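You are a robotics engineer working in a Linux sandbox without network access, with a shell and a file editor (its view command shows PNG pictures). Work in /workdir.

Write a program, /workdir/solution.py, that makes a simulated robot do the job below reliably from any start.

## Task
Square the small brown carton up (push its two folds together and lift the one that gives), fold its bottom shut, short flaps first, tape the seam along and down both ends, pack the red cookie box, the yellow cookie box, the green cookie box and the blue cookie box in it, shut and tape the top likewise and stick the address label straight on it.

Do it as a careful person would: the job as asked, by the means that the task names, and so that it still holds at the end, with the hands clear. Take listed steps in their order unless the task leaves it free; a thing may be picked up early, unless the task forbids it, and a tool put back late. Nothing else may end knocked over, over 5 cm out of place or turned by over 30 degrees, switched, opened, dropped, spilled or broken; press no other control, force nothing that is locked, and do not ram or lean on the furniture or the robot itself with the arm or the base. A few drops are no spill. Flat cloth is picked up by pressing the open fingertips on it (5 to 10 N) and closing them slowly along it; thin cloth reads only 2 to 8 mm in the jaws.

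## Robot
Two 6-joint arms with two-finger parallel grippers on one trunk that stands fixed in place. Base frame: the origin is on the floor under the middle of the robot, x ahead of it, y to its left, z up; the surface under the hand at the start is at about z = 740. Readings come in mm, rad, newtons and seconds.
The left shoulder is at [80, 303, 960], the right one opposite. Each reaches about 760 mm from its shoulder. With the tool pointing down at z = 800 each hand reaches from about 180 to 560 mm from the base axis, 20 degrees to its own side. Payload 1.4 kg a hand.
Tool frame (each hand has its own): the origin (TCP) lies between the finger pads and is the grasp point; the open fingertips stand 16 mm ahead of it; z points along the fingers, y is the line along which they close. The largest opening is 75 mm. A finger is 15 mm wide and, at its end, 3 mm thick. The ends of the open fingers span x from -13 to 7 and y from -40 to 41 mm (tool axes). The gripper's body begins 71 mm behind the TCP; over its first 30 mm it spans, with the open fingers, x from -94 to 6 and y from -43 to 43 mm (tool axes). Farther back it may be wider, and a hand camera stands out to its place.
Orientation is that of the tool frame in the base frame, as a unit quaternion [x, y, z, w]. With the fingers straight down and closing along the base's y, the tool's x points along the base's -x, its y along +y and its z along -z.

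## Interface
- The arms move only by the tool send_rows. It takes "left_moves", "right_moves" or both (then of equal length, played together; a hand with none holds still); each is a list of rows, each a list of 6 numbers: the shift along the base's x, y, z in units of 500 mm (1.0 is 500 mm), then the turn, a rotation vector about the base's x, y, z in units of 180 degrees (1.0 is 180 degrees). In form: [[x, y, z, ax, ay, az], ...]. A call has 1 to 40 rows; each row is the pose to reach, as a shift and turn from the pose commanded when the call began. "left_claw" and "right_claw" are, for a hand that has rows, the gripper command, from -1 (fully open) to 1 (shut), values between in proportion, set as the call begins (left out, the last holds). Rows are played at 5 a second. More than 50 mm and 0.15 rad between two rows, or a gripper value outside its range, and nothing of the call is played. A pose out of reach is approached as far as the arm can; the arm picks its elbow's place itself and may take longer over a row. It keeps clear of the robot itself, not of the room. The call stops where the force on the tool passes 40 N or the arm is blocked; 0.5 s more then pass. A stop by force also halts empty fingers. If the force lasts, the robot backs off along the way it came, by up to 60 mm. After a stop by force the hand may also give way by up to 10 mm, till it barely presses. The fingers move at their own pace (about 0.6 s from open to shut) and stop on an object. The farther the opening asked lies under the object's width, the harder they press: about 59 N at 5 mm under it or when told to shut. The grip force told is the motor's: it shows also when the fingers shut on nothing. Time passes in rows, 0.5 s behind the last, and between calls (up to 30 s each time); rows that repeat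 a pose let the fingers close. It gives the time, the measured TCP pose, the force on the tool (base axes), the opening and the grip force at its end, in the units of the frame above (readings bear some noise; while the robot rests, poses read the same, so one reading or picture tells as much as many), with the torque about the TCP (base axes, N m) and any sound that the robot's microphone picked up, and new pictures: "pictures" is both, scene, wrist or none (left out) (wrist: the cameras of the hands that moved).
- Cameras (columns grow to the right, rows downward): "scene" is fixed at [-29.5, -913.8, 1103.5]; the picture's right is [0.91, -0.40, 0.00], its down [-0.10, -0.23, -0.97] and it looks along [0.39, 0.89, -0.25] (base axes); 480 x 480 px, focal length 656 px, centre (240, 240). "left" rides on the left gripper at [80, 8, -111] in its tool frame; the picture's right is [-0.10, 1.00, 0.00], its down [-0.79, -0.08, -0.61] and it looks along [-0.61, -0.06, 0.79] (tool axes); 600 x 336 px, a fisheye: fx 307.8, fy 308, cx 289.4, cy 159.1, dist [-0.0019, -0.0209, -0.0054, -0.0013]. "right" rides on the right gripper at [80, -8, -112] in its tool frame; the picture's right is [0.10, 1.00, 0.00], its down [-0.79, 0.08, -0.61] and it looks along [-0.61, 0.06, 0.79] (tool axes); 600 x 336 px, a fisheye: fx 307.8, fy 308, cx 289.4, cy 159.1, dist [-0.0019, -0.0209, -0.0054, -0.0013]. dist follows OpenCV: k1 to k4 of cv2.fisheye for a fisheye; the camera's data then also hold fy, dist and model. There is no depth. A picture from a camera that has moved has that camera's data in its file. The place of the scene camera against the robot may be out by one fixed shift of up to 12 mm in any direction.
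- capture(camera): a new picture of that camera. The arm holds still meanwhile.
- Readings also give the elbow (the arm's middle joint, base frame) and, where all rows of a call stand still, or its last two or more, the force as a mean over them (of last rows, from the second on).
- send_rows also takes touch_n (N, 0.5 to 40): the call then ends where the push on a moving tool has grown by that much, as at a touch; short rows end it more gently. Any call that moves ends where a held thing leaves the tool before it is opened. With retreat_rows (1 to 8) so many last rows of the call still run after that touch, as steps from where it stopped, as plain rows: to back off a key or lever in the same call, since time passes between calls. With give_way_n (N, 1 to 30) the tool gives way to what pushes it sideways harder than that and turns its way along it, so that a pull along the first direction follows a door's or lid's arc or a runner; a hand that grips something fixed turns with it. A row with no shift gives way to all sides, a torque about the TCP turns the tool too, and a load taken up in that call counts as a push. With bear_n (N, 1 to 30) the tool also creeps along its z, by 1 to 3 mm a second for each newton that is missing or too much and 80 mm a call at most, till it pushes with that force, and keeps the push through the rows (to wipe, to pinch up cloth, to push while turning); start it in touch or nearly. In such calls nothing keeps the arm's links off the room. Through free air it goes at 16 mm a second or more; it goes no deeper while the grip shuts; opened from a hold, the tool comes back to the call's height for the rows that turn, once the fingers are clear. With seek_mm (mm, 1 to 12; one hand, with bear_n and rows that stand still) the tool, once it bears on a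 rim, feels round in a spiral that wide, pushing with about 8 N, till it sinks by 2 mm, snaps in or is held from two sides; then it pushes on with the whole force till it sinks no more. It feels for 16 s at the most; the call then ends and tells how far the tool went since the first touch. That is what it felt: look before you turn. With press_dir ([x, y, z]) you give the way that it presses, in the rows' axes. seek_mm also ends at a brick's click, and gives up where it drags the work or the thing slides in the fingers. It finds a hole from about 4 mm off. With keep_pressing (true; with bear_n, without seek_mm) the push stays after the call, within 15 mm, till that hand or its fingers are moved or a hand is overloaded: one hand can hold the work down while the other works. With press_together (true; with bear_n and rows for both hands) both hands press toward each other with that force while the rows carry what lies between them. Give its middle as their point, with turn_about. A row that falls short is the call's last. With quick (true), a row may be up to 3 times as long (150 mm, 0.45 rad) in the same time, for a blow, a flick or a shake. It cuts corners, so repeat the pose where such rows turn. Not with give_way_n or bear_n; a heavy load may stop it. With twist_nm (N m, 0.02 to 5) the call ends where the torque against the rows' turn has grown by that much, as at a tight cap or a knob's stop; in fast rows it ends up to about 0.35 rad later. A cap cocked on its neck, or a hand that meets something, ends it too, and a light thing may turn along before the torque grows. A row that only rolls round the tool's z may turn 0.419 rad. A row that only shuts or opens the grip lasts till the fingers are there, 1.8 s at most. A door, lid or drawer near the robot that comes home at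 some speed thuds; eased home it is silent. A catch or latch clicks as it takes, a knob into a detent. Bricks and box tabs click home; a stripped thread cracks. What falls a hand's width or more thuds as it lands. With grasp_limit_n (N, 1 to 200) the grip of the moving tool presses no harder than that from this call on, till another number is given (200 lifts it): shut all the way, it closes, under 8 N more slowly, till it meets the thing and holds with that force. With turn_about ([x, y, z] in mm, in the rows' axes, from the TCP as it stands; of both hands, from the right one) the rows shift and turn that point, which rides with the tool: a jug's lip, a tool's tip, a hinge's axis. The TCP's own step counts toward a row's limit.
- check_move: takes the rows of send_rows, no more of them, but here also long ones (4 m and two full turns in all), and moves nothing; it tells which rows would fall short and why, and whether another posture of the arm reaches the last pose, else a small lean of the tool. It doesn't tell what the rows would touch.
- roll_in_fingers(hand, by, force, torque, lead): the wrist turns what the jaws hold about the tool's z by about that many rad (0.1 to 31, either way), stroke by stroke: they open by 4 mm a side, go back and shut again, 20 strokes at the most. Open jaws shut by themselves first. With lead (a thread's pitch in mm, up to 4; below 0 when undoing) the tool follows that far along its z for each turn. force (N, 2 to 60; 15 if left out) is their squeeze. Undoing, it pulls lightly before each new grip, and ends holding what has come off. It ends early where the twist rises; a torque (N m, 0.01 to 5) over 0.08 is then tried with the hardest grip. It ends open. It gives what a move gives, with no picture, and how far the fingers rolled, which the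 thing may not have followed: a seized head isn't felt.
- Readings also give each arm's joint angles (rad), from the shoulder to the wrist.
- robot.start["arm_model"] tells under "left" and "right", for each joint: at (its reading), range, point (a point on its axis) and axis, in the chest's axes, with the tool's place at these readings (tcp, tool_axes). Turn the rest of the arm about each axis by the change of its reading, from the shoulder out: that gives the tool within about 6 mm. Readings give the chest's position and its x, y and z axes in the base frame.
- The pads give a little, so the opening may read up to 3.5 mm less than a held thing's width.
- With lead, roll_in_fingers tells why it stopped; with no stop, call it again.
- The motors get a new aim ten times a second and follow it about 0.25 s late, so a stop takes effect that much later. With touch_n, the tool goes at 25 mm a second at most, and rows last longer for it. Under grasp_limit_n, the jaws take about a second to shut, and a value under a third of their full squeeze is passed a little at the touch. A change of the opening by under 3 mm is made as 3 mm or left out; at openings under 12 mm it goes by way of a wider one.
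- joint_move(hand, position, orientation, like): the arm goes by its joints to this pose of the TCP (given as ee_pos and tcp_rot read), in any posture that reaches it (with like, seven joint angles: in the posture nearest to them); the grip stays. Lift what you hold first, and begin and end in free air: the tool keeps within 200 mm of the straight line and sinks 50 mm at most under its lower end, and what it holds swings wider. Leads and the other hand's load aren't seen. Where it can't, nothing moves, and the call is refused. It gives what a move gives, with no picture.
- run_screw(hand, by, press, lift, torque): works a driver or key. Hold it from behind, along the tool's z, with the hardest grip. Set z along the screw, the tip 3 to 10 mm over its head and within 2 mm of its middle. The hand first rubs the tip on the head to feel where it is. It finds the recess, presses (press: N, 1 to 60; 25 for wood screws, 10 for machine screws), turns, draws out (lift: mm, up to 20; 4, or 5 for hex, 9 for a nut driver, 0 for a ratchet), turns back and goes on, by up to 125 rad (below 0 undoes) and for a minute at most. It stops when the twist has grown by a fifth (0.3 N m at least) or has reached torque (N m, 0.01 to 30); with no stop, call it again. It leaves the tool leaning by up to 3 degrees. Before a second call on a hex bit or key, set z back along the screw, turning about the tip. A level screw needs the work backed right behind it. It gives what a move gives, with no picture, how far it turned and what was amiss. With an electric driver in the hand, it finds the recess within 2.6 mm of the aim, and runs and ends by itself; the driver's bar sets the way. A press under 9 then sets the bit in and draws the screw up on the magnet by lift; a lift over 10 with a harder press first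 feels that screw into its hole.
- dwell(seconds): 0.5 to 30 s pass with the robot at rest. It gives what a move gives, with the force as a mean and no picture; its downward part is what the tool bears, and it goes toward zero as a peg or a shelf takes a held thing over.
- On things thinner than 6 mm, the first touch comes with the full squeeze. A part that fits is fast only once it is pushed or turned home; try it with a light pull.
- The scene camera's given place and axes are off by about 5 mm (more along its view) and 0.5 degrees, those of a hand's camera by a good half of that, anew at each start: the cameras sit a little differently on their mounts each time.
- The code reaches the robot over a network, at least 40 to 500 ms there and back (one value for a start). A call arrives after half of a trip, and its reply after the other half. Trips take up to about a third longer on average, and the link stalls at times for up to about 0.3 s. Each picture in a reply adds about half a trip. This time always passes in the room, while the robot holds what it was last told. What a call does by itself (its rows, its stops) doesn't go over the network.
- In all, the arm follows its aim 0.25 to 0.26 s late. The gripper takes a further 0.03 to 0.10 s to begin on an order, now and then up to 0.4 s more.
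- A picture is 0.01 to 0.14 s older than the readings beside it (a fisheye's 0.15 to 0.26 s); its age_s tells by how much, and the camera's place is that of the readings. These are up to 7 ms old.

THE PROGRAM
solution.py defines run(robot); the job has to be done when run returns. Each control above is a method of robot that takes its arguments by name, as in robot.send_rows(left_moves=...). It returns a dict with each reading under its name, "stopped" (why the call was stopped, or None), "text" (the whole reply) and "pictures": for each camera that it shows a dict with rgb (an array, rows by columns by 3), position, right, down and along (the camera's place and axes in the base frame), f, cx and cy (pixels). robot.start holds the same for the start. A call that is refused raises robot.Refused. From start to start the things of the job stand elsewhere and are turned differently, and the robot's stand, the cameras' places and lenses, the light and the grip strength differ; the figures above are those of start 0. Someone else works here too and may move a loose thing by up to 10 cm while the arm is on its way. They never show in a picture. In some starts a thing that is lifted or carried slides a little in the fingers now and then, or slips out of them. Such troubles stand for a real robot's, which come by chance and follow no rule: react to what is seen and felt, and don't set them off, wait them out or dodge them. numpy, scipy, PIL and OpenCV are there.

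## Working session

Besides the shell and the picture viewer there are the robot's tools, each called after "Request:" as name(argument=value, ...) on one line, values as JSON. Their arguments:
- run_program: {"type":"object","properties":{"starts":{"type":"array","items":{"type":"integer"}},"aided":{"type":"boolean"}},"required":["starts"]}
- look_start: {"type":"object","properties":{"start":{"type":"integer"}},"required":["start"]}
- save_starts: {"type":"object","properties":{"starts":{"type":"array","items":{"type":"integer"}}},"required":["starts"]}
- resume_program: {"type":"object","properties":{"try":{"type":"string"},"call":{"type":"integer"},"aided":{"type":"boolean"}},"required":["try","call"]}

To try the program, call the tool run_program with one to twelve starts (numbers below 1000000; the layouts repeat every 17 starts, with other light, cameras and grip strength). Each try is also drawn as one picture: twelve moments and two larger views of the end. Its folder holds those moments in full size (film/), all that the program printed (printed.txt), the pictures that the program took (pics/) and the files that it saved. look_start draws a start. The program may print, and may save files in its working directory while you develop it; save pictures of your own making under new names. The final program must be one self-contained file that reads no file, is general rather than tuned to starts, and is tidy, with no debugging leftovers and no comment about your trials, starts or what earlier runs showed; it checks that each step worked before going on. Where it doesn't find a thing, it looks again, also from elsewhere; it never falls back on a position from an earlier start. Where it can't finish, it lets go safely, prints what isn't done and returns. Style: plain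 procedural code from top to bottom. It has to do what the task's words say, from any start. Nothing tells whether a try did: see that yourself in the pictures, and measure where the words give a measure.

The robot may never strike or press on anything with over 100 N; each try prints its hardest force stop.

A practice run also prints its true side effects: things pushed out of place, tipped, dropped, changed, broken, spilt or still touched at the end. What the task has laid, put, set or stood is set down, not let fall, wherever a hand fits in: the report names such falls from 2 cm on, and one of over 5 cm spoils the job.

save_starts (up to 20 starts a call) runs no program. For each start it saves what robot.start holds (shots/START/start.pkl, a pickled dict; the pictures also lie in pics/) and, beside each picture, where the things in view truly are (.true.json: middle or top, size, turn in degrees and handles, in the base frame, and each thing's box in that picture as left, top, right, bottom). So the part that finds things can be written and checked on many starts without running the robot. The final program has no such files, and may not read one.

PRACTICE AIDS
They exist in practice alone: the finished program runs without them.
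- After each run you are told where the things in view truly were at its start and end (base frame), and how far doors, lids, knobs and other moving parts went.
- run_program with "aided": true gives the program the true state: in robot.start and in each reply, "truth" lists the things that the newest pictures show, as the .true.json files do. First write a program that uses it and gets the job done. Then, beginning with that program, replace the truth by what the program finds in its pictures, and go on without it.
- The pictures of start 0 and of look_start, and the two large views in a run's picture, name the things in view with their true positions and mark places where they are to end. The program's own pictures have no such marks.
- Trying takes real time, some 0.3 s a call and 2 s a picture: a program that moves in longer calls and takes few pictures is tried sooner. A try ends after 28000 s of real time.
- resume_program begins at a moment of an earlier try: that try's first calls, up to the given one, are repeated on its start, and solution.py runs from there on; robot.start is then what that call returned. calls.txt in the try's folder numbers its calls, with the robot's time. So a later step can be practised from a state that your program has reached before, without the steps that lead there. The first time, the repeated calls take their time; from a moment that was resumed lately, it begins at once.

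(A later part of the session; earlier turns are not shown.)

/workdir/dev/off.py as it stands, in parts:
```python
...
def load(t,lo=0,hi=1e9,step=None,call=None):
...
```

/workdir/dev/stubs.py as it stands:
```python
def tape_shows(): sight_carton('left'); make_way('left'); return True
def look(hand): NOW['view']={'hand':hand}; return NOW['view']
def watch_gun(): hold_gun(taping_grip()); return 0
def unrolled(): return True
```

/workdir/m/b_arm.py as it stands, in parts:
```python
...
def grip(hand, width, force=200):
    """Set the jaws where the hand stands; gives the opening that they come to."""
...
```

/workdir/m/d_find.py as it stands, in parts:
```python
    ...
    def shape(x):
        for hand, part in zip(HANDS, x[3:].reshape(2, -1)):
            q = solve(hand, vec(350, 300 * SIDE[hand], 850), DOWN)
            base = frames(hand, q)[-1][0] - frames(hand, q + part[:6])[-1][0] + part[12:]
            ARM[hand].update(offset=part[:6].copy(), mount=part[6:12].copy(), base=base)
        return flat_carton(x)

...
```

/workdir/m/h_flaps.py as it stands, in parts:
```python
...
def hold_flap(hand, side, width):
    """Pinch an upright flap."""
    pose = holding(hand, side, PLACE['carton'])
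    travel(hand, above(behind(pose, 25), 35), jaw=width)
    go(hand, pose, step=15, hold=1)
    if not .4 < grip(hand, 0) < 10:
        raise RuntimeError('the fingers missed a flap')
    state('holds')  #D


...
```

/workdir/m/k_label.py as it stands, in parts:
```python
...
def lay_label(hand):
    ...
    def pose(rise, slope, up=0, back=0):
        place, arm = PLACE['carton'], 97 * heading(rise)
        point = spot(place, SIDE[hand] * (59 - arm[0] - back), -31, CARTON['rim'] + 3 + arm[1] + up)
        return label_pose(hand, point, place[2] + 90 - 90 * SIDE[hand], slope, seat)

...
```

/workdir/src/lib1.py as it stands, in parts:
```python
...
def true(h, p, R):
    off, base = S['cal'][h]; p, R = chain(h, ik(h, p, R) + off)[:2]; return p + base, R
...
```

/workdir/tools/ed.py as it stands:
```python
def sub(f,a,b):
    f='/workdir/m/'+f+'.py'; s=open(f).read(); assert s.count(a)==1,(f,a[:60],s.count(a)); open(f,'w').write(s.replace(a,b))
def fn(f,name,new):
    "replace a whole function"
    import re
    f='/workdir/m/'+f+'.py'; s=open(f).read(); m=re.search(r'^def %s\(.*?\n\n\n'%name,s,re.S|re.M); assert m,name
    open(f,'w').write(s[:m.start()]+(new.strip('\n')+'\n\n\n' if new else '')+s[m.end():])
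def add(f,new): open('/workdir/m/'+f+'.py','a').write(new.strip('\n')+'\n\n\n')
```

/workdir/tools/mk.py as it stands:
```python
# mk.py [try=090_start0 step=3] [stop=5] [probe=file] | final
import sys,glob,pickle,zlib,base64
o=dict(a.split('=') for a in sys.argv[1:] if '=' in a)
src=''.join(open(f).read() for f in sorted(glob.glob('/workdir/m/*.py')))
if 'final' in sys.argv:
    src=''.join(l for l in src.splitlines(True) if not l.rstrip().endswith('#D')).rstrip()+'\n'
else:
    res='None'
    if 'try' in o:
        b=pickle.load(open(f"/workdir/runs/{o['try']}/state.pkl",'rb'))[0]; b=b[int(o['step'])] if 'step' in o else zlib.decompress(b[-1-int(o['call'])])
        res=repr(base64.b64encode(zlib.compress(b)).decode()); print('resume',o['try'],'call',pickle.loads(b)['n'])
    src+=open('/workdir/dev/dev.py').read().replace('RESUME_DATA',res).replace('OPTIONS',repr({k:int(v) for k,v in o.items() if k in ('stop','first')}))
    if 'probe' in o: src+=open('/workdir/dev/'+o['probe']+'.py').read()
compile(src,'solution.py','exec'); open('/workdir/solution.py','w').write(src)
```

View /workdir/view/a.png

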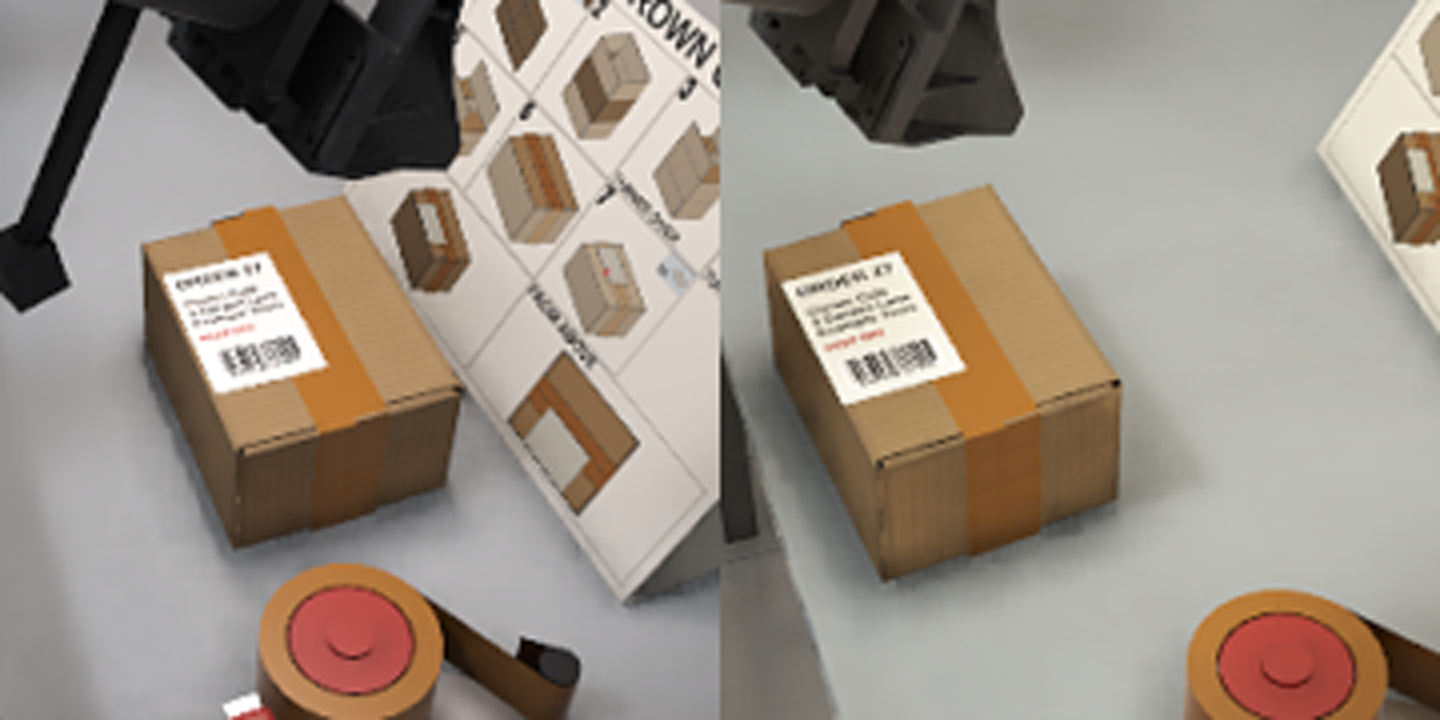

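```bash
cd /workdir && cat > /tmp/e.py <<'EOF'
exec(open('tools/ed.py').read())
sub('k_label', "(59 - arm[0] - back), -31,", "(59 - arm[0] - back), -27,")
sub('k_label', "            grip(hand, 0)\n", "            grip(hand, 16)\n            grip(hand, 0)\n")
EOF
python3 /tmp/e.py; cat m/d_find.py; ls shots/2 shots/2/pics
```

```text
# ---------------------------------------------------------------- finding the things

COOKIES = ('red', 'yellow', 'green', 'blue')
SURE = .42


def flat_carton(place):
    """Boxes of the flat carton; the place is its middle, and its yaw points to the fold that gives."""
    boxes = [block(place, (u, 0, z), size) for u, z, size in (
        (-75, 1.5, (194, 250, 3)), (75, 9.7, (194, 250, 3)), (-75, 3, (200, 100, 6)), (75, 8.2, (200, 100, 6)))]
    return boxes + [(spot(place, u, 0, z), rz(place[2]) @ ry(-2), vec(72, 122, 1.5)) for u, z in ((-100, 7.1), (100, 4.1))]


def leaflet(place):
    """The leaning leaflet with its prop; the place is its middle, and its yaw points to its back."""
    return [(spot(place, 0, 0, 133), rz(place[2]) @ ry(36), vec(6, 215, 168)), block(place, (50, 0, 65), (100, 430, 130))]


def blocks(*parts):
    return lambda place: [block(place, centre, size) for centre, size in parts]


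def red_of_gun(place):
    hub = [(spot(place, 35, 8, 55), rz(place[2] + yaw), vec(36.5, 15.1, 1)) for yaw in range(0, 180, 45)]
    return hub + [block(place, (-91, -18, 29), (124, 22, 26))]


# How each thing looks: a pattern of patches to locate it, the colour and shape to fit, its other parts, its bulk.
KINDS = {
    'flat': dict(pattern=[('brown', 8, 2, 0, 0, 350, 250)] + [('brown', 8, -.2, 195 * s, 0, 30, 250) for s in (1, -1)]
                 + [('brown', 8, -.2, 0, 145 * s, 350, 30) for s in (1, -1)],
                 colour='brown', shape=flat_carton, rest=blocks(), bulk=blocks(((0, 0, 6), (350, 250, 12)))),
    'gun': dict(pattern=[('red', 35, 2, -91, -18, 120, 20), ('red', 56, 2, 35, 8, 52, 52), ('red', 35, -.3, -175, -18, 20, 20)]
                + [('brown', 56, .3, 35 + u, 8 + n, 14, 14) for u, n in ((46, 0), (-46, 0), (0, 46), (0, -46))],
                colour='red', shape=red_of_gun, rest=blocks(((28, 8, 27), (124, 90, 53))),
                bulk=blocks(((-88, -18, 22), (132, 26, 44)), ((30, 8, 29), (122, 112, 58)), ((118, -35, 29), (72, 60, 58)))),
    'label': dict(pattern=[('pale', 75, 3, 0, 0, 112, 74), ('pale', 75, -1, 71, 0, 22, 110)]
                  + [('pale', 75, -1, 14, 49 * s, 88, 16) for s in (1, -1)] + [('grey', 75, 1, 26, 0, 116, 116)],
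                  colour='pale', shape=blocks(((0, 0, 75), (114, 76, .2))), rest=blocks(),
                  bulk=blocks(((26, 0, 37), (118, 120, 75)), ((0, 0, 75), (114, 76, 2)))),
    'leaflet': dict(pattern=[('brown', z, w, u, n, 30, b) for z, u, row in ((190, 41, (155, 50, -55, -160)), (115, -13, (155, 50, -55)),
                                                                          (40, -68, (102, -104)))
                             for middle in row for w, n, b in ((1, middle, 50), (-.4, middle - 55, 16), (-.4, middle + 55, 16))],
                    bulk=leaflet),
    **{name: dict(pattern=[('grey', 38, 1.5, 0, 0, 44, 26)] + [(name, 38, 1, u, n, 10, 14) for u in (-28, 28) for n in (-18, 18)]
                  + [('brown', 38, .4, 39 * s, 0, 4, 48) for s in (1, -1)]
                  + [(name, 38, -.4, 0, 34 * s, 60, 8) for s in (1, -1)],
                  colour=name, shape=blocks(((0, 0, 19), (70, 54, 38))),
                  rest=blocks(((38.6, 0, 19), (7, 54, 38)), ((-38.6, 0, 19), (7, 54, 38))),
                  bulk=blocks(((0, 0, 19), (84, 54, 38)))) for name in COOKIES},
}


def put(name, place):
    PLACE[name] = vec(place[0], place[1], wrap(place[2]))
    SOLID[name] = KINDS[name]['bulk'](place)


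def around(name):
    """Boxes of all other things."""
    return [box for other in set(SOLID) - {name, 'table', 'unknown', 'wall'} for box in SOLID[other]]


def confirm(name, views, place, sure=SURE):
    """Fit a thing to the views from about this place and note where it is; False if it does not show."""
    kind = {'spread': (10, 10, 10), 'searches': (22, 12, 6, 4), **KINDS[name]}
    share = 1
    if 'shape' in kind:
        place, share = fit(views, kind['colour'], kind['shape'], np.r_[place, 0][:len(kind['spread'])], vec(*kind['spread']),
                           lambda x: kind['rest'](x) + around(name), kind['searches'])
    log(name, place, share, miss(name, place))  #D
    if share > sure:
        put(name, place)
    return share > sure


def find(name, views, centre, radius, yaws=range(0, 360, 5)):
    place, score = locate(views, KINDS[name]['pattern'], centre, radius, yaws)
    if score < .45 - .25 * (name == 'carton'): log('weak', name, place, score)  #D
    return score > KINDS[name].get('least', .2) and confirm(name, views, place)


def calibrate(views, place):
    """Find the joint offsets and camera mounts with which all views agree on the flat carton."""
    def shape(x):
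        for hand, part in zip(HANDS, x[3:].reshape(2, -1)):
            q = solve(hand, vec(350, 300 * SIDE[hand], 850), DOWN)
            base = frames(hand, q)[-1][0] - frames(hand, q + part[:6])[-1][0] + part[12:]
            ARM[hand].update(offset=part[:6].copy(), mount=part[6:12].copy(), base=base)
        return flat_carton(x)

    per_arm = np.r_[np.radians([.7, .7, .7, 2.5, 2.5, 2.5]), 2, 2, 2, np.radians([.3, .3, .3]), 2.5, 2.5, 2.5]
    x, share = fit(views, 'brown', shape, np.r_[place, np.zeros(30)], np.r_[30, 30, 8, per_arm, per_arm],
                   lambda x: SOLID['trunk'], (45, 25, 12, 6, 4))
    shape(x)
    for hand in HANDS:
        ARM[hand]['aim'] = where(hand) + (0,)
    return x[:3], share


def right_way_round(views, place):
    """The flat carton's place or its half turn, whichever has the dark slots between the upper flaps."""
    def slot_light(place):
        points = np.array([[spot(place, u, s * n, 10) for u in range(-33, -16, 2)] for s in (1, -1) for n in range(58, 118, 6)])
        lines = np.concatenate([sample(view['light'], at)[sample(view['open'], at).min(1) > .99]
                                for view in views for at in [pixels(view, points)]])
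        return (lines.min(1) - lines.max(1)).sum() / (len(lines) + 1)

    return min((place, place + (0, 0, 180)), key=slot_light)


def sweep(hand):
    """Views of this hand's side of the table from high up."""
    views = []
    for swing, reach, yaw in ((25, 270, 95), (25, 270, 25), (-5, 260, -5), (-5, 400, -5), (-35, 400, -35), (-45, 280, -45)):
        travel(hand, (shoulder(hand) + heading(SIDE[hand] * swing) * reach + Z * 5, ori(SIDE[hand] * yaw)), jaw=75, hold=1)
        views.append(look(hand))
    return views


def table_views(hands):
    views = []
    for hand in hands:
        for other in set(hands) - {hand}:
            make_way(other)
        for x, y in ((300, 430), (520, 350), (520, 80), (330, 120)):
            views += look_from(hand, vec(x, y * SIDE[hand], TABLE), vec(-100, 0, 330))
    return views


def near_views(target, hands):
    """Yields a growing list of views that the nearest of these hands takes of a point."""
    hand, *others = sorted(hands, key=lambda hand: length(target - shoulder(hand)))
    for other in others:
        make_way(other)
    views = []
    for turn in (0, 60, -60):
        views += look_from(hand, target, heading(yaw_of(shoulder(hand) - target) + turn) * 130 + Z * 300)
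        if views:
            yield views


def sight(name, yaws=range(0, 360, 5), hands=HANDS):
    """Look at a thing again with a free hand: from near by, from elsewhere and at last all over the table."""
    hands = [hand for hand in hands if not ARM[hand]['holds']]
    for lost in (False, True):
        place = locate(table_views(hands), KINDS[name]['pattern'], (400, 50), 640, yaws)[0] if lost else PLACE[name]
        target = spot(place, up=KINDS[name].get('top', 0) * .6)
        if any(find(name, views, target, 150, yaws) for views in near_views(target, hands)):
            return PLACE[name]
    raise RuntimeError(f'the {name} was not found')


def survey():
    """Look the table over, calibrate both arms on the flat carton and note where everything lies."""
    SOLID['unknown'] = [block((0, 0, 0), (0, 0, 45), (3000, 3000, 90))]
    SOLID['unknown'] += [leaflet((*heading(yaw)[:2] * 620, yaw))[0] for yaw in (-20, 15, 50)]
    SOLID['wall'] = [block((0, 0, 0), (0, 800 * s, 500), (3000, 400, 1000)) for s in (1, -1)]
    views = []
    for hand in reversed(HANDS):
        make_way(OTHER[hand])
        views += sweep(hand)
    place, score = locate(views, KINDS['flat']['pattern'], (400, 100), 320, range(0, 180, 4))
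    if score < .3:
        raise RuntimeError('the flat carton was not found')
    middle = spot(place)
    for hand in HANDS:
        qs = np.concatenate([viewpoints(hand, middle, middle + heading(yaw) * 150 + Z * 290, 70)[0] for yaw in range(0, 360, 72)])
        chosen = [read_joints(hand)]
        for _ in range(9):
            chosen.append(qs[length((qs[:, None] - chosen) * (1, 1, 1, 1, 1, .5)).min(1).argmax()])
        for q in sorted(chosen[1:], key=lambda q: q[5]):
            if route(hand, joints(hand, aim(hand)), q, 75, 20):
                travel(hand, pose_at(hand, q), hold=1)
                views.append(look(hand))
        make_way(hand)
    place, share = calibrate(views, right_way_round(views, calibrate(views, place)[0]))
    log('cal', place, share, miss('flat', place))  #D
    for h in HANDS: log(h, np.degrees(ARM[h]['offset']), ARM[h]['base'], ARM[h]['mount'][:3], np.degrees(ARM[h]['mount'][3:]))  #D
    put('flat', place)
    for name in ('leaflet', 'gun', 'label') + COOKIES:
        PLACE[name] = place
        yaws = PLACE['leaflet'][2] + np.arange(-85, 86, 5) if name == 'label' else range(0, 360, 5)
        if not find(name, views, (400, 50), 640, yaws):
            sight(name, yaws)
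    del SOLID['unknown']
    mark_table()


def mark_table():
    """Note the part of the table that may be used: it runs along the leaflet and reaches as far as the things lie."""
    boxes = [box for name in PLACE for box in SOLID[name]]
    near, right, _ = ((mark_points(boxes, edge_marks(boxes))[0] - spot(PLACE['leaflet'])) @ rz(PLACE['leaflet'][2])).min(0)
    ROOM['top'] = block(PLACE['leaflet'], (near / 2, right + 520, 0), (-near, 1040, 2000))
    GUN['home'] = PLACE['gun']


def on_table(place):
    return -box_distance(spot(place), ROOM['top'])


shots/2:
pics
start.pkl

shots/2/pics:
000_left.json
000_left.png
000_left.true.json
000_right.json
000_right.png
000_right.true.json
000_scene.json
000_scene.png
000_scene.true.json
```

```bash
cd /workdir && python3 - <<'EOF'
import cv2,numpy as np,glob,json
fs=sorted(glob.glob('shots/2/pics/*.png')); print(fs)
ims=[cv2.imread(f) for f in fs]
s=[i for i in ims if i.shape[0]==480][0]; w=np.vstack([i for i in ims if i.shape[0]!=480])
s=cv2.resize(s,(672,672),interpolation=cv2.INTER_CUBIC)
cv2.imwrite('view/a.png',np.hstack([s,w]))
T={}
for f in glob.glob('shots/2/pics/*.true.json'):
    d=json.load(open(f))
    for t in (d if isinstance(d,list) else d['things']): T[t['name']]=t
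for k,t in T.items(): print(k,t.get('centre'),t.get('yaw'),t.get('size'))
EOF
```

```text
['shots/2/pics/000_left.png', 'shots/2/pics/000_right.png', 'shots/2/pics/000_scene.png']
red cookie box [-13.0, 564.0, 759.0] 147.0 [84.0, 54.0, 38.0]
small brown carton inside None -31.0 [188.0, 138.0]
yellow cookie box [354.0, 467.0, 759.0] -42.0 [84.0, 54.0, 38.0]
green cookie box [190.0, 652.0, 759.0] 44.0 [84.0, 54.0, 38.0]
blue cookie box [161.0, 486.0, 759.0] 8.0 [84.0, 54.0, 38.0]
address label [701.0, 141.0, 815.0] -42.0 [76.0, 114.0, 0.0]
small brown carton back bottom flap [322.0, 92.0, 750.0] None None
small brown carton back wall [366.0, 168.0, 750.0] None None
small brown carton front bottom flap [193.0, 169.0, 741.0] None None
small brown carton left bottom flap [173.0, 184.0, 748.0] None None
red tape gun [501.0, 62.0, 769.0] 53.0 [307.0, 125.0, 58.0]
small brown carton left wall [216.0, 257.0, 748.0] None None
small brown carton back top flap [411.0, 243.0, 750.0] None None
small brown carton left top flap [259.0, 330.0, 748.0] None None
small brown carton front top flap [282.0, 320.0, 741.0] None None
carton leaflet [567.0, 513.0, 873.0] -45.0 [420.0, 193.0, 265.0]
```

View /workdir/view/a.png

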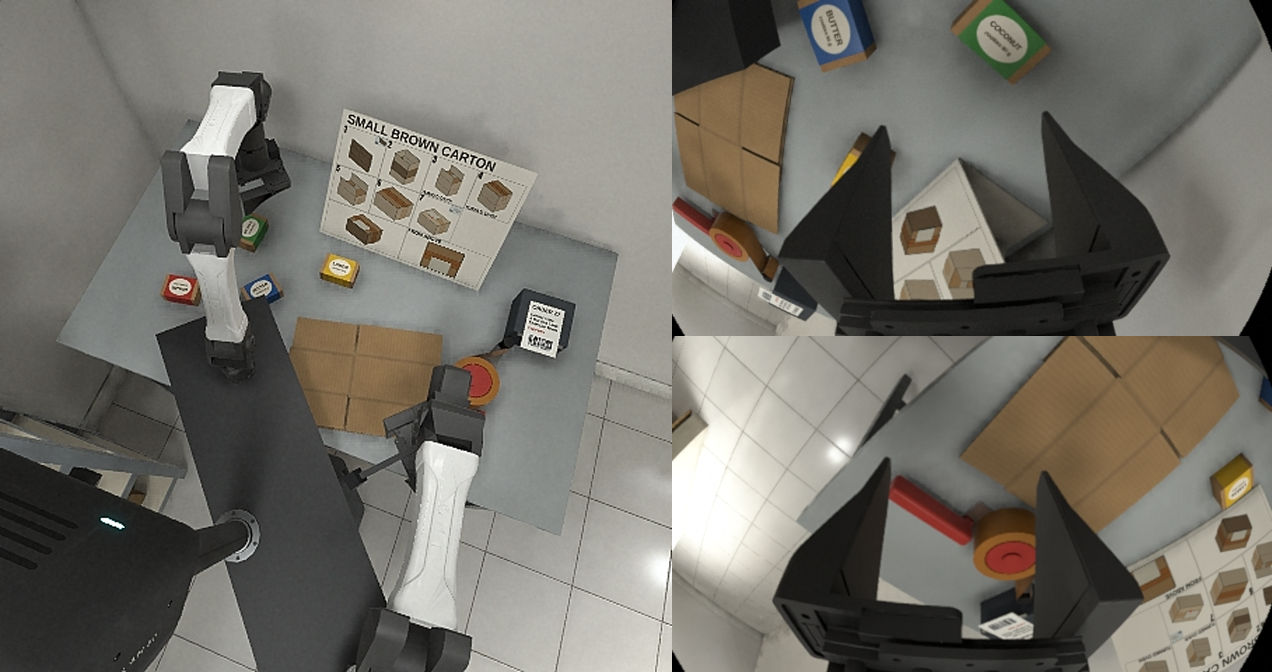

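```bash
cd /workdir && python3 tools/mk.py && timeout 100 python3 dev/sim.py "[0]" "[0]" | tail -2
```

```text
0.0 ok n352 18s | 
```

Request:
run_program(starts=[34,35,37,38,40,42], aided=true)

```text
start 34: the program ran to its end; ended at 892 s after 447 calls; force stops 0; side effects: tape gun is still touched; picture: runs/135_start34/film.png
truly, at the start (base frame, mm): red cookie box middle [305.0, 311.0, 759.0], turned -77.0 degrees; small brown carton inside top [306.0, 91.0, 818.0], turned -99.0 degrees; yellow cookie box middle [413.0, 425.0, 759.0], turned -144.0 degrees; green cookie box middle [437.0, 292.0, 759.0], turned -54.0 degrees; blue cookie box middle [534.0, 454.0, 759.0], turned 179.0 degrees; address label middle [371.0, -434.0, 815.0], turned -90.0 degrees; small brown carton back bottom flap middle [239.0, -50.0, 750.0], turned to 0.0 degrees (shut 90.0, open 0.0); small brown carton back wall middle [326.0, -64.0, 750.0], turned to 178.0 degrees (shut 90.0, open 0.0); small brown carton right bottom flap middle [238.0, -75.0, 744.0], turned to -0.0 degrees (shut 90.0, open 0.0); small brown carton right wall middle [322.0, -89.0, 744.0], turned to 2.0 degrees (shut 90.0, open 0.0); small brown carton front bottom flap middle [263.0, 98.0, 741.0], turned to 0.0 degrees (shut 90.0, open 0.0); small brown carton left bottom flap middle [271.0, 122.0, 748.0], turned to 0.0 degrees (shut 90.0, open 0.0); small brown carton left wall middle [354.0, 108.0, 748.0], turned to 2.0 degrees (shut 90.0, open 0.0); small brown carton back top flap middle [413.0, -78.0, 750.0], turned to 0.0 degrees (shut 90.0, open 0.0); small brown carton right top flap middle [405.0, -103.0, 744.0], turned to -0.0 degrees (shut 90.0, open 0.0);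 small brown carton front top flap middle [437.0, 70.0, 741.0], turned to 0.0 degrees (shut 90.0, open 0.0)
truly, at the end (base frame, mm): small brown carton middle [483.0, -18.0, 791.0], turned -94.0 degrees; red cookie box middle [382.0, 42.0, 765.0], turned 86.0 degrees; small brown carton inside top [406.0, -13.0, 747.0], turned -94.0 degrees; yellow cookie box middle [454.0, 37.0, 765.0], turned 86.0 degrees; green cookie box middle [375.0, -66.0, 765.0], turned 90.0 degrees; blue cookie box middle [449.0, -69.0, 765.0], turned -95.0 degrees; address label middle [371.0, -434.0, 815.0], turned -90.0 degrees; red tape gun middle [415.0, 150.0, 983.0], turned -94.0 degrees; small brown carton left top flap middle [411.0, 48.0, 838.0], turned to 90.0 degrees (shut 90.0, open 0.0); small brown carton left wall middle [412.0, 86.0, 791.0], turned to 88.1 degrees (shut 90.0, open 0.0); small brown carton front top flap middle [445.0, -16.0, 841.0], turned to 90.3 degrees (shut 90.0, open 0.0); small brown carton back top flap middle [367.0, -15.0, 841.0], turned to 90.3 degrees (shut 90.0, open 0.0); small brown carton left bottom flap middle [411.0, 48.0, 745.0], turned to 89.7 degrees (shut 90.0, open 0.0); small brown carton back wall middle [330.0, -13.0, 791.0], turned to 91.9 degrees (shut 90.0, open 0.0); carton leaflet middle [651.0, 85.0, 873.0], turned -93.0 degrees; small brown carton right top flap middle [401.0, -79.0, 838.0], turned to 90.0 degrees (shut 90.0, open 0.0)
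truly, parts that move: small brown carton back bottom flap turns from 90 (shut) to 0 (open) degrees: 0 at the start, -8.2 to 90.3 on the way, 90 at the end; small brown carton back wall turns from 90 (shut) to 0 (open) degrees: 178 at the start, 45 to 178 on the way, 91.9 at the end; small brown carton right bottom flap turns from 90 (shut) to 0 (open) degrees: -0 at the start, -0 to 150.6 on the way, 89.7 at the end; small brown carton right wall turns from 90 (shut) to 0 (open) degrees: 2 at the start, 2 to 135 on the way, 88.1 at the end; small brown carton front bottom flap turns from 90 (shut) to 0 (open) degrees: 0 at the start, -1 to 90.3 on the way, 90 at the end; small brown carton left bottom flap turns from 90 (shut) to 0 (open) degrees: 0 at the start, -0.2 to 152 on the way, 89.7 at the end; small brown carton left wall turns from 90 (shut) to 0 (open) degrees: 2 at the start, 2 to 135 on the way, 88.1 at the end; small brown carton back top flap turns from 90 (shut) to 0 (open) degrees: 0 at the start, -0.1 to 90.3 on the way, 90.3 at the end
FAIL 12 # 447 a pose lies out of the right arm's reach

start 35: the program ran to its end; ended at 1150 s after 526 calls; force stops 0; side effects: none; picture: runs/135_start35/film.png
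truly, at the start (base frame, mm): small brown carton middle [412.0, 87.0, 741.0], turned -90.0 degrees; red cookie box middle [355.0, 397.0, 759.0], turned 170.0 degrees; small brown carton inside top [368.0, 88.0, 818.0], turned -90.0 degrees; yellow cookie box middle [361.0, 302.0, 759.0], turned 106.0 degrees; green cookie box middle [568.0, 343.0, 759.0], turned 70.0 degrees; blue cookie box middle [588.0, 241.0, 759.0], turned -162.0 degrees; address label middle [493.0, -393.0, 815.0], turned -90.0 degrees; small brown carton back bottom flap middle [323.0, -62.0, 750.0], turned to 0.0 degrees (shut 90.0, open 0.0); small brown carton right bottom flap middle [326.0, -87.0, 744.0], turned to -0.0 degrees (shut 90.0, open 0.0); small brown carton front bottom flap middle [324.0, 88.0, 741.0], turned to 0.0 degrees (shut 90.0, open 0.0); small brown carton back wall middle [411.0, -63.0, 750.0], turned to 178.0 degrees (shut 90.0, open 0.0); small brown carton left bottom flap middle [328.0, 113.0, 748.0], turned to 0.0 degrees (shut 90.0, open 0.0); small brown carton right wall middle [411.0, -88.0, 744.0], turned to 2.0 degrees (shut 90.0, open 0.0); small brown carton left wall middle [412.0, 112.0, 748.0], turned to 2.0 degrees (shut 90.0, open 0.0); small brown carton back top flap middle [499.0, -63.0, 750.0], turned to 0.0 degrees (shut 90.0, open 0.0); small brown carton left top flap middle [497.0, 112.0, 748.0], turned to 0.0 degrees (shut 90.0, open 0.0)
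truly, at the end (base frame, mm): small brown carton middle [489.0, -16.0, 791.0], turned -88.0 degrees; address label middle [382.0, -20.0, 843.0], turned 2.0 degrees; small brown carton right top flap middle [413.0, -85.0, 838.0], turned to 90.0 degrees (shut 90.0, open 0.0); small brown carton left top flap middle [412.0, 43.0, 838.0], turned to 90.0 degrees (shut 90.0, open 0.0); small brown carton back top flap middle [374.0, -25.0, 841.0], turned to 90.3 degrees (shut 90.0, open 0.0); small brown carton right wall middle [415.0, -123.0, 791.0], turned to 88.1 degrees (shut 90.0, open 0.0); small brown carton left wall middle [409.0, 80.0, 791.0], turned to 88.1 degrees (shut 90.0, open 0.0); small brown carton front top flap middle [451.0, -17.0, 841.0], turned to 90.0 degrees (shut 90.0, open 0.0); red tape gun middle [413.0, -268.0, 769.0], turned 10.0 degrees
truly, parts that move: small brown carton back bottom flap turns from 90 (shut) to 0 (open) degrees: 0 at the start, -8.5 to 90.3 on the way, 90 at the end; small brown carton right bottom flap turns from 90 (shut) to 0 (open) degrees: -0 at the start, -0 to 151.3 on the way, 89.7 at the end; small brown carton front bottom flap turns from 90 (shut) to 0 (open) degrees: 0 at the start, 0 to 90.3 on the way, 90 at the end; small brown carton back wall turns from 90 (shut) to 0 (open) degrees: 178 at the start, 45 to 178 on the way, 91.9 at the end; small brown carton left bottom flap turns from 90 (shut) to 0 (open) degrees: 0 at the start, 0 to 152.2 on the way, 89.7 at the end; small brown carton right wall turns from 90 (shut) to 0 (open) degrees: 2 at the start, 2 to 135 on the way, 88.1 at the end; small brown carton left wall turns from 90 (shut) to 0 (open) degrees: 2 at the start, 2 to 135 on the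 way, 88.1 at the end; small brown carton back top flap turns from 90 (shut) to 0 (open) degrees: 0 at the start, -1.7 to 90.3 on the way, 90.3 at the end
OK to 15 # 526

start 37: the program ran to its end; ended at 661 s after 328 calls; force stops 0; side effects: post carton front top is still touched; picture: runs/135_start37/film.png
truly, at the start (base frame, mm): small brown carton middle [326.0, 75.0, 741.0], turned -86.0 degrees; red cookie box middle [322.0, 368.0, 759.0], turned -81.0 degrees; small brown carton inside top [281.0, 72.0, 818.0], turned -86.0 degrees; yellow cookie box middle [338.0, 258.0, 759.0], turned -169.0 degrees; green cookie box middle [434.0, 375.0, 759.0], turned -43.0 degrees; blue cookie box middle [499.0, 221.0, 759.0], turned -153.0 degrees; address label middle [442.0, -398.0, 815.0], turned -86.0 degrees; small brown carton back bottom flap middle [248.0, -80.0, 750.0], turned to 0.0 degrees (shut 90.0, open 0.0); small brown carton back wall middle [336.0, -74.0, 750.0], turned to 178.0 degrees (shut 90.0, open 0.0); small brown carton right bottom flap middle [253.0, -105.0, 744.0], turned to -0.0 degrees (shut 90.0, open 0.0); small brown carton right wall middle [337.0, -100.0, 744.0], turned to 2.0 degrees (shut 90.0, open 0.0); small brown carton front bottom flap middle [238.0, 69.0, 741.0], turned to 0.0 degrees (shut 90.0, open 0.0); small brown carton left bottom flap middle [240.0, 95.0, 748.0], turned to 0.0 degrees (shut 90.0, open 0.0); small brown carton left wall middle [324.0, 100.0, 748.0], turned to 2.0 degrees (shut 90.0, open 0.0); small brown carton back top flap middle [423.0, -69.0, 750.0], turned to 0.0 degrees (shut 90.0, open 0.0); small brown carton right top flap middle [422.0, -94.0, 744.0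], turned to -0.0 degrees (shut 90.0, open 0.0)
truly, at the end (base frame, mm): small brown carton middle [434.0, 45.0, 792.0], turned -125.0 degrees; red cookie box middle [399.0, 163.0, 788.0], turned 56.0 degrees; small brown carton inside top [371.0, 89.0, 748.0], turned -125.0 degrees; yellow cookie box middle [371.0, 468.0, 759.0], turned 96.0 degrees; green cookie box middle [434.0, 375.0, 759.0], turned -43.0 degrees; blue cookie box middle [487.0, 450.0, 759.0], turned -85.0 degrees; address label middle [442.0, -398.0, 815.0], turned -86.0 degrees; small brown carton right top flap middle [311.0, 4.0, 878.0], turned to -1.0 degrees (shut 90.0, open 0.0); small brown carton front top flap middle [434.0, 46.0, 880.0], turned to 0.3 degrees (shut 90.0, open 0.0); small brown carton right wall middle [311.0, 4.0, 793.0], turned to 87.4 degrees (shut 90.0, open 0.0); carton leaflet middle [679.0, 13.0, 873.0], turned -86.0 degrees; small brown carton back top flap middle [306.0, 129.0, 880.0], turned to -0.4 degrees (shut 90.0, open 0.0); small brown carton right bottom flap middle [331.0, 36.0, 746.0], turned to 89.8 degrees (shut 90.0, open 0.0); small brown carton front bottom flap middle [403.0, 67.0, 742.0], turned to 90.1 degrees (shut 90.0, open 0.0); small brown carton left top flap middle [431.0, 173.0, 876.0], turned to -5.4 degrees (shut 90.0, open 0.0); small brown carton back wall middle [306.0, 129.0, 792.0], turned to 92.6 degrees (shut 90.0, open 0.0)
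truly, parts that move: small brown carton back bottom flap turns from 90 (shut) to 0 (open) degrees: 0 at the start, -7.3 to 90.1 on the way, 90 at the end; small brown carton back wall turns from 90 (shut) to 0 (open) degrees: 178 at the start, 45 to 178 on the way, 92.6 at the end; small brown carton right bottom flap turns from 90 (shut) to 0 (open) degrees: -0 at the start, -0 to 151.2 on the way, 89.8 at the end; small brown carton right wall turns from 90 (shut) to 0 (open) degrees: 2 at the start, 2 to 135 on the way, 87.4 at the end; small brown carton front bottom flap turns from 90 (shut) to 0 (open) degrees: 0 at the start, -1.2 to 90.3 on the way, 90.1 at the end; small brown carton left bottom flap turns from 90 (shut) to 0 (open) degrees: 0 at the start, -0.4 to 151.7 on the way, 89.9 at the end; small brown carton left wall turns from 90 (shut) to 0 (open) degrees: 2 at the start, 2 to 135 on the way, 87.4 at the end; small brown carton back top flap turns from 90 (shut) to 0 (open) degrees: 0 at the start, -0.4 to 2.4 on the way, -0.4 at the end
FAIL 9 # 328 the red was not found

start 38: the program ran to its end; ended at 1155 s after 527 calls; force stops 0; side effects: none; picture: runs/135_start38/film.png
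truly, at the start (base frame, mm): small brown carton middle [456.0, 30.0, 741.0], turned -101.0 degrees; red cookie box middle [437.0, 376.0, 759.0], turned -102.0 degrees; small brown carton inside top [412.0, 39.0, 818.0], turned -101.0 degrees; yellow cookie box middle [543.0, 223.0, 759.0], turned 1.0 degrees; green cookie box middle [688.0, 219.0, 759.0], turned 95.0 degrees; blue cookie box middle [632.0, -95.0, 759.0], turned -161.0 degrees; address label middle [447.0, -472.0, 815.0], turned -91.0 degrees; small brown carton back bottom flap middle [340.0, -100.0, 750.0], turned to 0.0 degrees (shut 90.0, open 0.0); small brown carton right bottom flap middle [339.0, -125.0, 744.0], turned to -0.0 degrees (shut 90.0, open 0.0); small brown carton back wall middle [427.0, -117.0, 750.0], turned to 178.0 degrees (shut 90.0, open 0.0); small brown carton front bottom flap middle [370.0, 47.0, 741.0], turned to 0.0 degrees (shut 90.0, open 0.0); small brown carton left bottom flap middle [378.0, 71.0, 748.0], turned to 0.0 degrees (shut 90.0, open 0.0); small brown carton back top flap middle [513.0, -134.0, 750.0], turned to 0.0 degrees (shut 90.0, open 0.0); small brown carton left wall middle [461.0, 55.0, 748.0], turned to 2.0 degrees (shut 90.0, open 0.0); red tape gun middle [425.0, -311.0, 769.0], turned 6.0 degrees; small brown carton front top flap middle [542.0, 13.0, 741.0], turned to 0.0 degrees (shut 90.0, open 0.0)
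truly, at the end (base frame, mm): small brown carton middle [481.0, -16.0, 791.0], turned -88.0 degrees; address label middle [447.0, -472.0, 815.0], turned -91.0 degrees; red tape gun middle [631.0, -307.0, 769.0], turned 93.0 degrees; label feeder middle [473.0, -472.0, 777.0], turned -91.0 degrees; small brown carton right wall middle [408.0, -121.0, 791.0], turned to 89.4 degrees (shut 90.0, open 0.0); small brown carton right top flap middle [406.0, -83.0, 838.0], turned to 90.0 degrees (shut 90.0, open 0.0); carton leaflet middle [815.0, -125.0, 873.0], turned -90.0 degrees; small brown carton right bottom flap middle [406.0, -83.0, 745.0], turned to 89.7 degrees (shut 90.0, open 0.0); small brown carton front top flap middle [443.0, -17.0, 841.0], turned to 90.1 degrees (shut 90.0, open 0.0); small brown carton back top flap middle [366.0, -21.0, 841.0], turned to 90.3 degrees (shut 90.0, open 0.0); small brown carton left top flap middle [402.0, 44.0, 838.0], turned to 90.0 degrees (shut 90.0, open 0.0); small brown carton back wall middle [328.0, -23.0, 791.0], turned to 90.6 degrees (shut 90.0, open 0.0); small brown carton left wall middle [401.0, 82.0, 791.0], turned to 89.4 degrees (shut 90.0, open 0.0)
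truly, parts that move: small brown carton back bottom flap turns from 90 (shut) to 0 (open) degrees: 0 at the start, -7.5 to 90.3 on the way, 90 at the end; small brown carton right bottom flap turns from 90 (shut) to 0 (open) degrees: -0 at the start, -0 to 150.7 on the way, 89.7 at the end; small brown carton back wall turns from 90 (shut) to 0 (open) degrees: 178 at the start, 45 to 178 on the way, 90.6 at the end; small brown carton front bottom flap turns from 90 (shut) to 0 (open) degrees: 0 at the start, 0 to 90.3 on the way, 90 at the end; small brown carton left bottom flap turns from 90 (shut) to 0 (open) degrees: 0 at the start, 0 to 152.4 on the way, 89.7 at the end; small brown carton back top flap turns from 90 (shut) to 0 (open) degrees: 0 at the start, 0 to 90.3 on the way, 90.3 at the end; small brown carton left wall turns from 90 (shut) to 0 (open) degrees: 2 at the start, 2 to 135 on the way, 89.4 at the end; small brown carton front top flap turns from 90 (shut) to 0 (open) degrees: 0 at the start, -6.2 to 90.2 on the way, 90.1 at the end
FAIL 13 # 527 the tape gun could not be put back

start 40: the program ran to its end; ended at 1163 s after 543 calls; force stops 0; side effects: none; picture: runs/135_start40/film.png
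truly, at the start (base frame, mm): small brown carton middle [434.0, 146.0, 741.0], turned -87.0 degrees; red cookie box middle [251.0, 297.0, 759.0], turned -131.0 degrees; small brown carton inside top [389.0, 144.0, 818.0], turned -87.0 degrees; yellow cookie box middle [368.0, 337.0, 759.0], turned -101.0 degrees; green cookie box middle [305.0, 485.0, 759.0], turned 66.0 degrees; blue cookie box middle [510.0, 350.0, 759.0], turned -75.0 degrees; address label middle [523.0, -371.0, 815.0], turned -87.0 degrees; small brown carton back bottom flap middle [353.0, -8.0, 750.0], turned to 0.0 degrees (shut 90.0, open 0.0); small brown carton right bottom flap middle [358.0, -33.0, 744.0], turned to -0.0 degrees (shut 90.0, open 0.0); small brown carton back wall middle [441.0, -4.0, 750.0], turned to 178.0 degrees (shut 90.0, open 0.0); small brown carton right wall middle [442.0, -29.0, 744.0], turned to 2.0 degrees (shut 90.0, open 0.0); small brown carton front bottom flap middle [346.0, 141.0, 741.0], turned to 0.0 degrees (shut 90.0, open 0.0); small brown carton left bottom flap middle [348.0, 167.0, 748.0], turned to 0.0 degrees (shut 90.0, open 0.0); red tape gun middle [401.0, -223.0, 769.0], turned 18.0 degrees; small brown carton left wall middle [432.0, 171.0, 748.0], turned to 2.0 degrees (shut 90.0, open 0.0); small brown carton back top flap middle [529.0, 0.0, 750.0], turned to 0.0 degrees (shut 90.0, open 0.0)
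truly, at the end (base frame, mm): small brown carton middle [485.0, -12.0, 791.0], turned -88.0 degrees; address label middle [374.0, -14.0, 843.0], turned 4.0 degrees; small brown carton right top flap middle [410.0, -80.0, 838.0], turned to 90.0 degrees (shut 90.0, open 0.0); small brown carton back top flap middle [370.0, -20.0, 841.0], turned to 90.3 degrees (shut 90.0, open 0.0); small brown carton left top flap middle [408.0, 47.0, 838.0], turned to 90.0 degrees (shut 90.0, open 0.0); small brown carton right wall middle [412.0, -118.0, 791.0], turned to 88.1 degrees (shut 90.0, open 0.0); red tape gun middle [395.0, -227.0, 769.0], turned 18.0 degrees; small brown carton front top flap middle [447.0, -13.0, 841.0], turned to 89.7 degrees (shut 90.0, open 0.0); small brown carton left wall middle [406.0, 85.0, 791.0], turned to 88.1 degrees (shut 90.0, open 0.0)
truly, parts that move: small brown carton back bottom flap turns from 90 (shut) to 0 (open) degrees: 0 at the start, -8.2 to 90.3 on the way, 90 at the end; small brown carton right bottom flap turns from 90 (shut) to 0 (open) degrees: -0 at the start, -0 to 151 on the way, 89.7 at the end; small brown carton back wall turns from 90 (shut) to 0 (open) degrees: 178 at the start, 45 to 178 on the way, 91.9 at the end; small brown carton right wall turns from 90 (shut) to 0 (open) degrees: 2 at the start, 2 to 135 on the way, 88.1 at the end; small brown carton front bottom flap turns from 90 (shut) to 0 (open) degrees: 0 at the start, 0 to 90.3 on the way, 90 at the end; small brown carton left bottom flap turns from 90 (shut) to 0 (open) degrees: 0 at the start, -0.3 to 152.3 on the way, 89.7 at the end; small brown carton left wall turns from 90 (shut) to 0 (open) degrees: 2 at the start, 2 to 135 on the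 way, 88.1 at the end; small brown carton back top flap turns from 90 (shut) to 0 (open) degrees: 0 at the start, -1 to 90.3 on the way, 90.3 at the end
OK to 15 # 543

start 42: the program ran to its end; ended at 1087 s after 541 calls; force stops 0; side effects: none; picture: runs/135_start42/film.png
truly, at the start (base frame, mm): red cookie box middle [408.0, 445.0, 759.0], turned 2.0 degrees; small brown carton inside top [445.0, 28.0, 818.0], turned 96.0 degrees; yellow cookie box middle [539.0, 376.0, 759.0], turned 101.0 degrees; green cookie box middle [653.0, 314.0, 759.0], turned -131.0 degrees; blue cookie box middle [600.0, 201.0, 759.0], turned -85.0 degrees; address label middle [549.0, -397.0, 815.0], turned -99.0 degrees; small brown carton left top flap middle [319.0, -10.0, 748.0], turned to 0.0 degrees (shut 90.0, open 0.0); small brown carton front top flap middle [313.0, 14.0, 741.0], turned to 0.0 degrees (shut 90.0, open 0.0); small brown carton left wall middle [403.0, -1.0, 748.0], turned to 2.0 degrees (shut 90.0, open 0.0); small brown carton back top flap middle [297.0, 163.0, 750.0], turned to 0.0 degrees (shut 90.0, open 0.0); small brown carton left bottom flap middle [487.0, 8.0, 748.0], turned to 0.0 degrees (shut 90.0, open 0.0); small brown carton front bottom flap middle [488.0, 33.0, 741.0], turned to 0.0 degrees (shut 90.0, open 0.0); small brown carton right top flap middle [298.0, 189.0, 744.0], turned to -0.0 degrees (shut 90.0, open 0.0); small brown carton back wall middle [385.0, 173.0, 750.0], turned to 178.0 degrees (shut 90.0, open 0.0); red tape gun middle [464.0, -268.0, 769.0], turned -1.0 degrees; small brown carton right wall middle [382.0, 198.0, 744.0], turned to 2.0 degrees (shut 90.0, open 0.0)
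truly, at the end (base frame, mm): small brown carton middle [487.0, -11.0, 791.0], turned -87.0 degrees; small brown carton inside top [411.0, -15.0, 747.0], turned -87.0 degrees; address label middle [380.0, -10.0, 843.0], turned 3.0 degrees; small brown carton right top flap middle [413.0, -82.0, 838.0], turned to 90.0 degrees (shut 90.0, open 0.0); small brown carton back top flap middle [373.0, -23.0, 841.0], turned to 90.3 degrees (shut 90.0, open 0.0); small brown carton right wall middle [416.0, -119.0, 791.0], turned to 87.7 degrees (shut 90.0, open 0.0); small brown carton left top flap middle [409.0, 46.0, 838.0], turned to 90.0 degrees (shut 90.0, open 0.0); small brown carton front top flap middle [449.0, -13.0, 841.0], turned to 89.9 degrees (shut 90.0, open 0.0); red tape gun middle [456.0, -271.0, 769.0], turned -1.0 degrees
truly, parts that move: small brown carton left top flap turns from 90 (shut) to 0 (open) degrees: 0 at the start, 0 to 134.4 on the way, 90 at the end; small brown carton front top flap turns from 90 (shut) to 0 (open) degrees: 0 at the start, -6.2 to 90 on the way, 89.9 at the end; small brown carton left wall turns from 90 (shut) to 0 (open) degrees: 2 at the start, 2 to 135 on the way, 87.7 at the end; small brown carton back top flap turns from 90 (shut) to 0 (open) degrees: 0 at the start, -0.6 to 90.3 on the way, 90.3 at the end; small brown carton left bottom flap turns from 90 (shut) to 0 (open) degrees: 0 at the start, 0 to 152 on the way, 89.7 at the end; small brown carton front bottom flap turns from 90 (shut) to 0 (open) degrees: 0 at the start, 0 to 90.3 on the way, 90 at the end; small brown carton right top flap turns from 90 (shut) to 0 (open) degrees: -0 at the start, -0.8 to 134.4 on the way, 90 at the end; small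 brown carton back wall turns from 90 (shut) to 0 (open) degrees: 178 at the start, 45 to 178 on the way, 92.3 at the end
OK to 15 # 541
```

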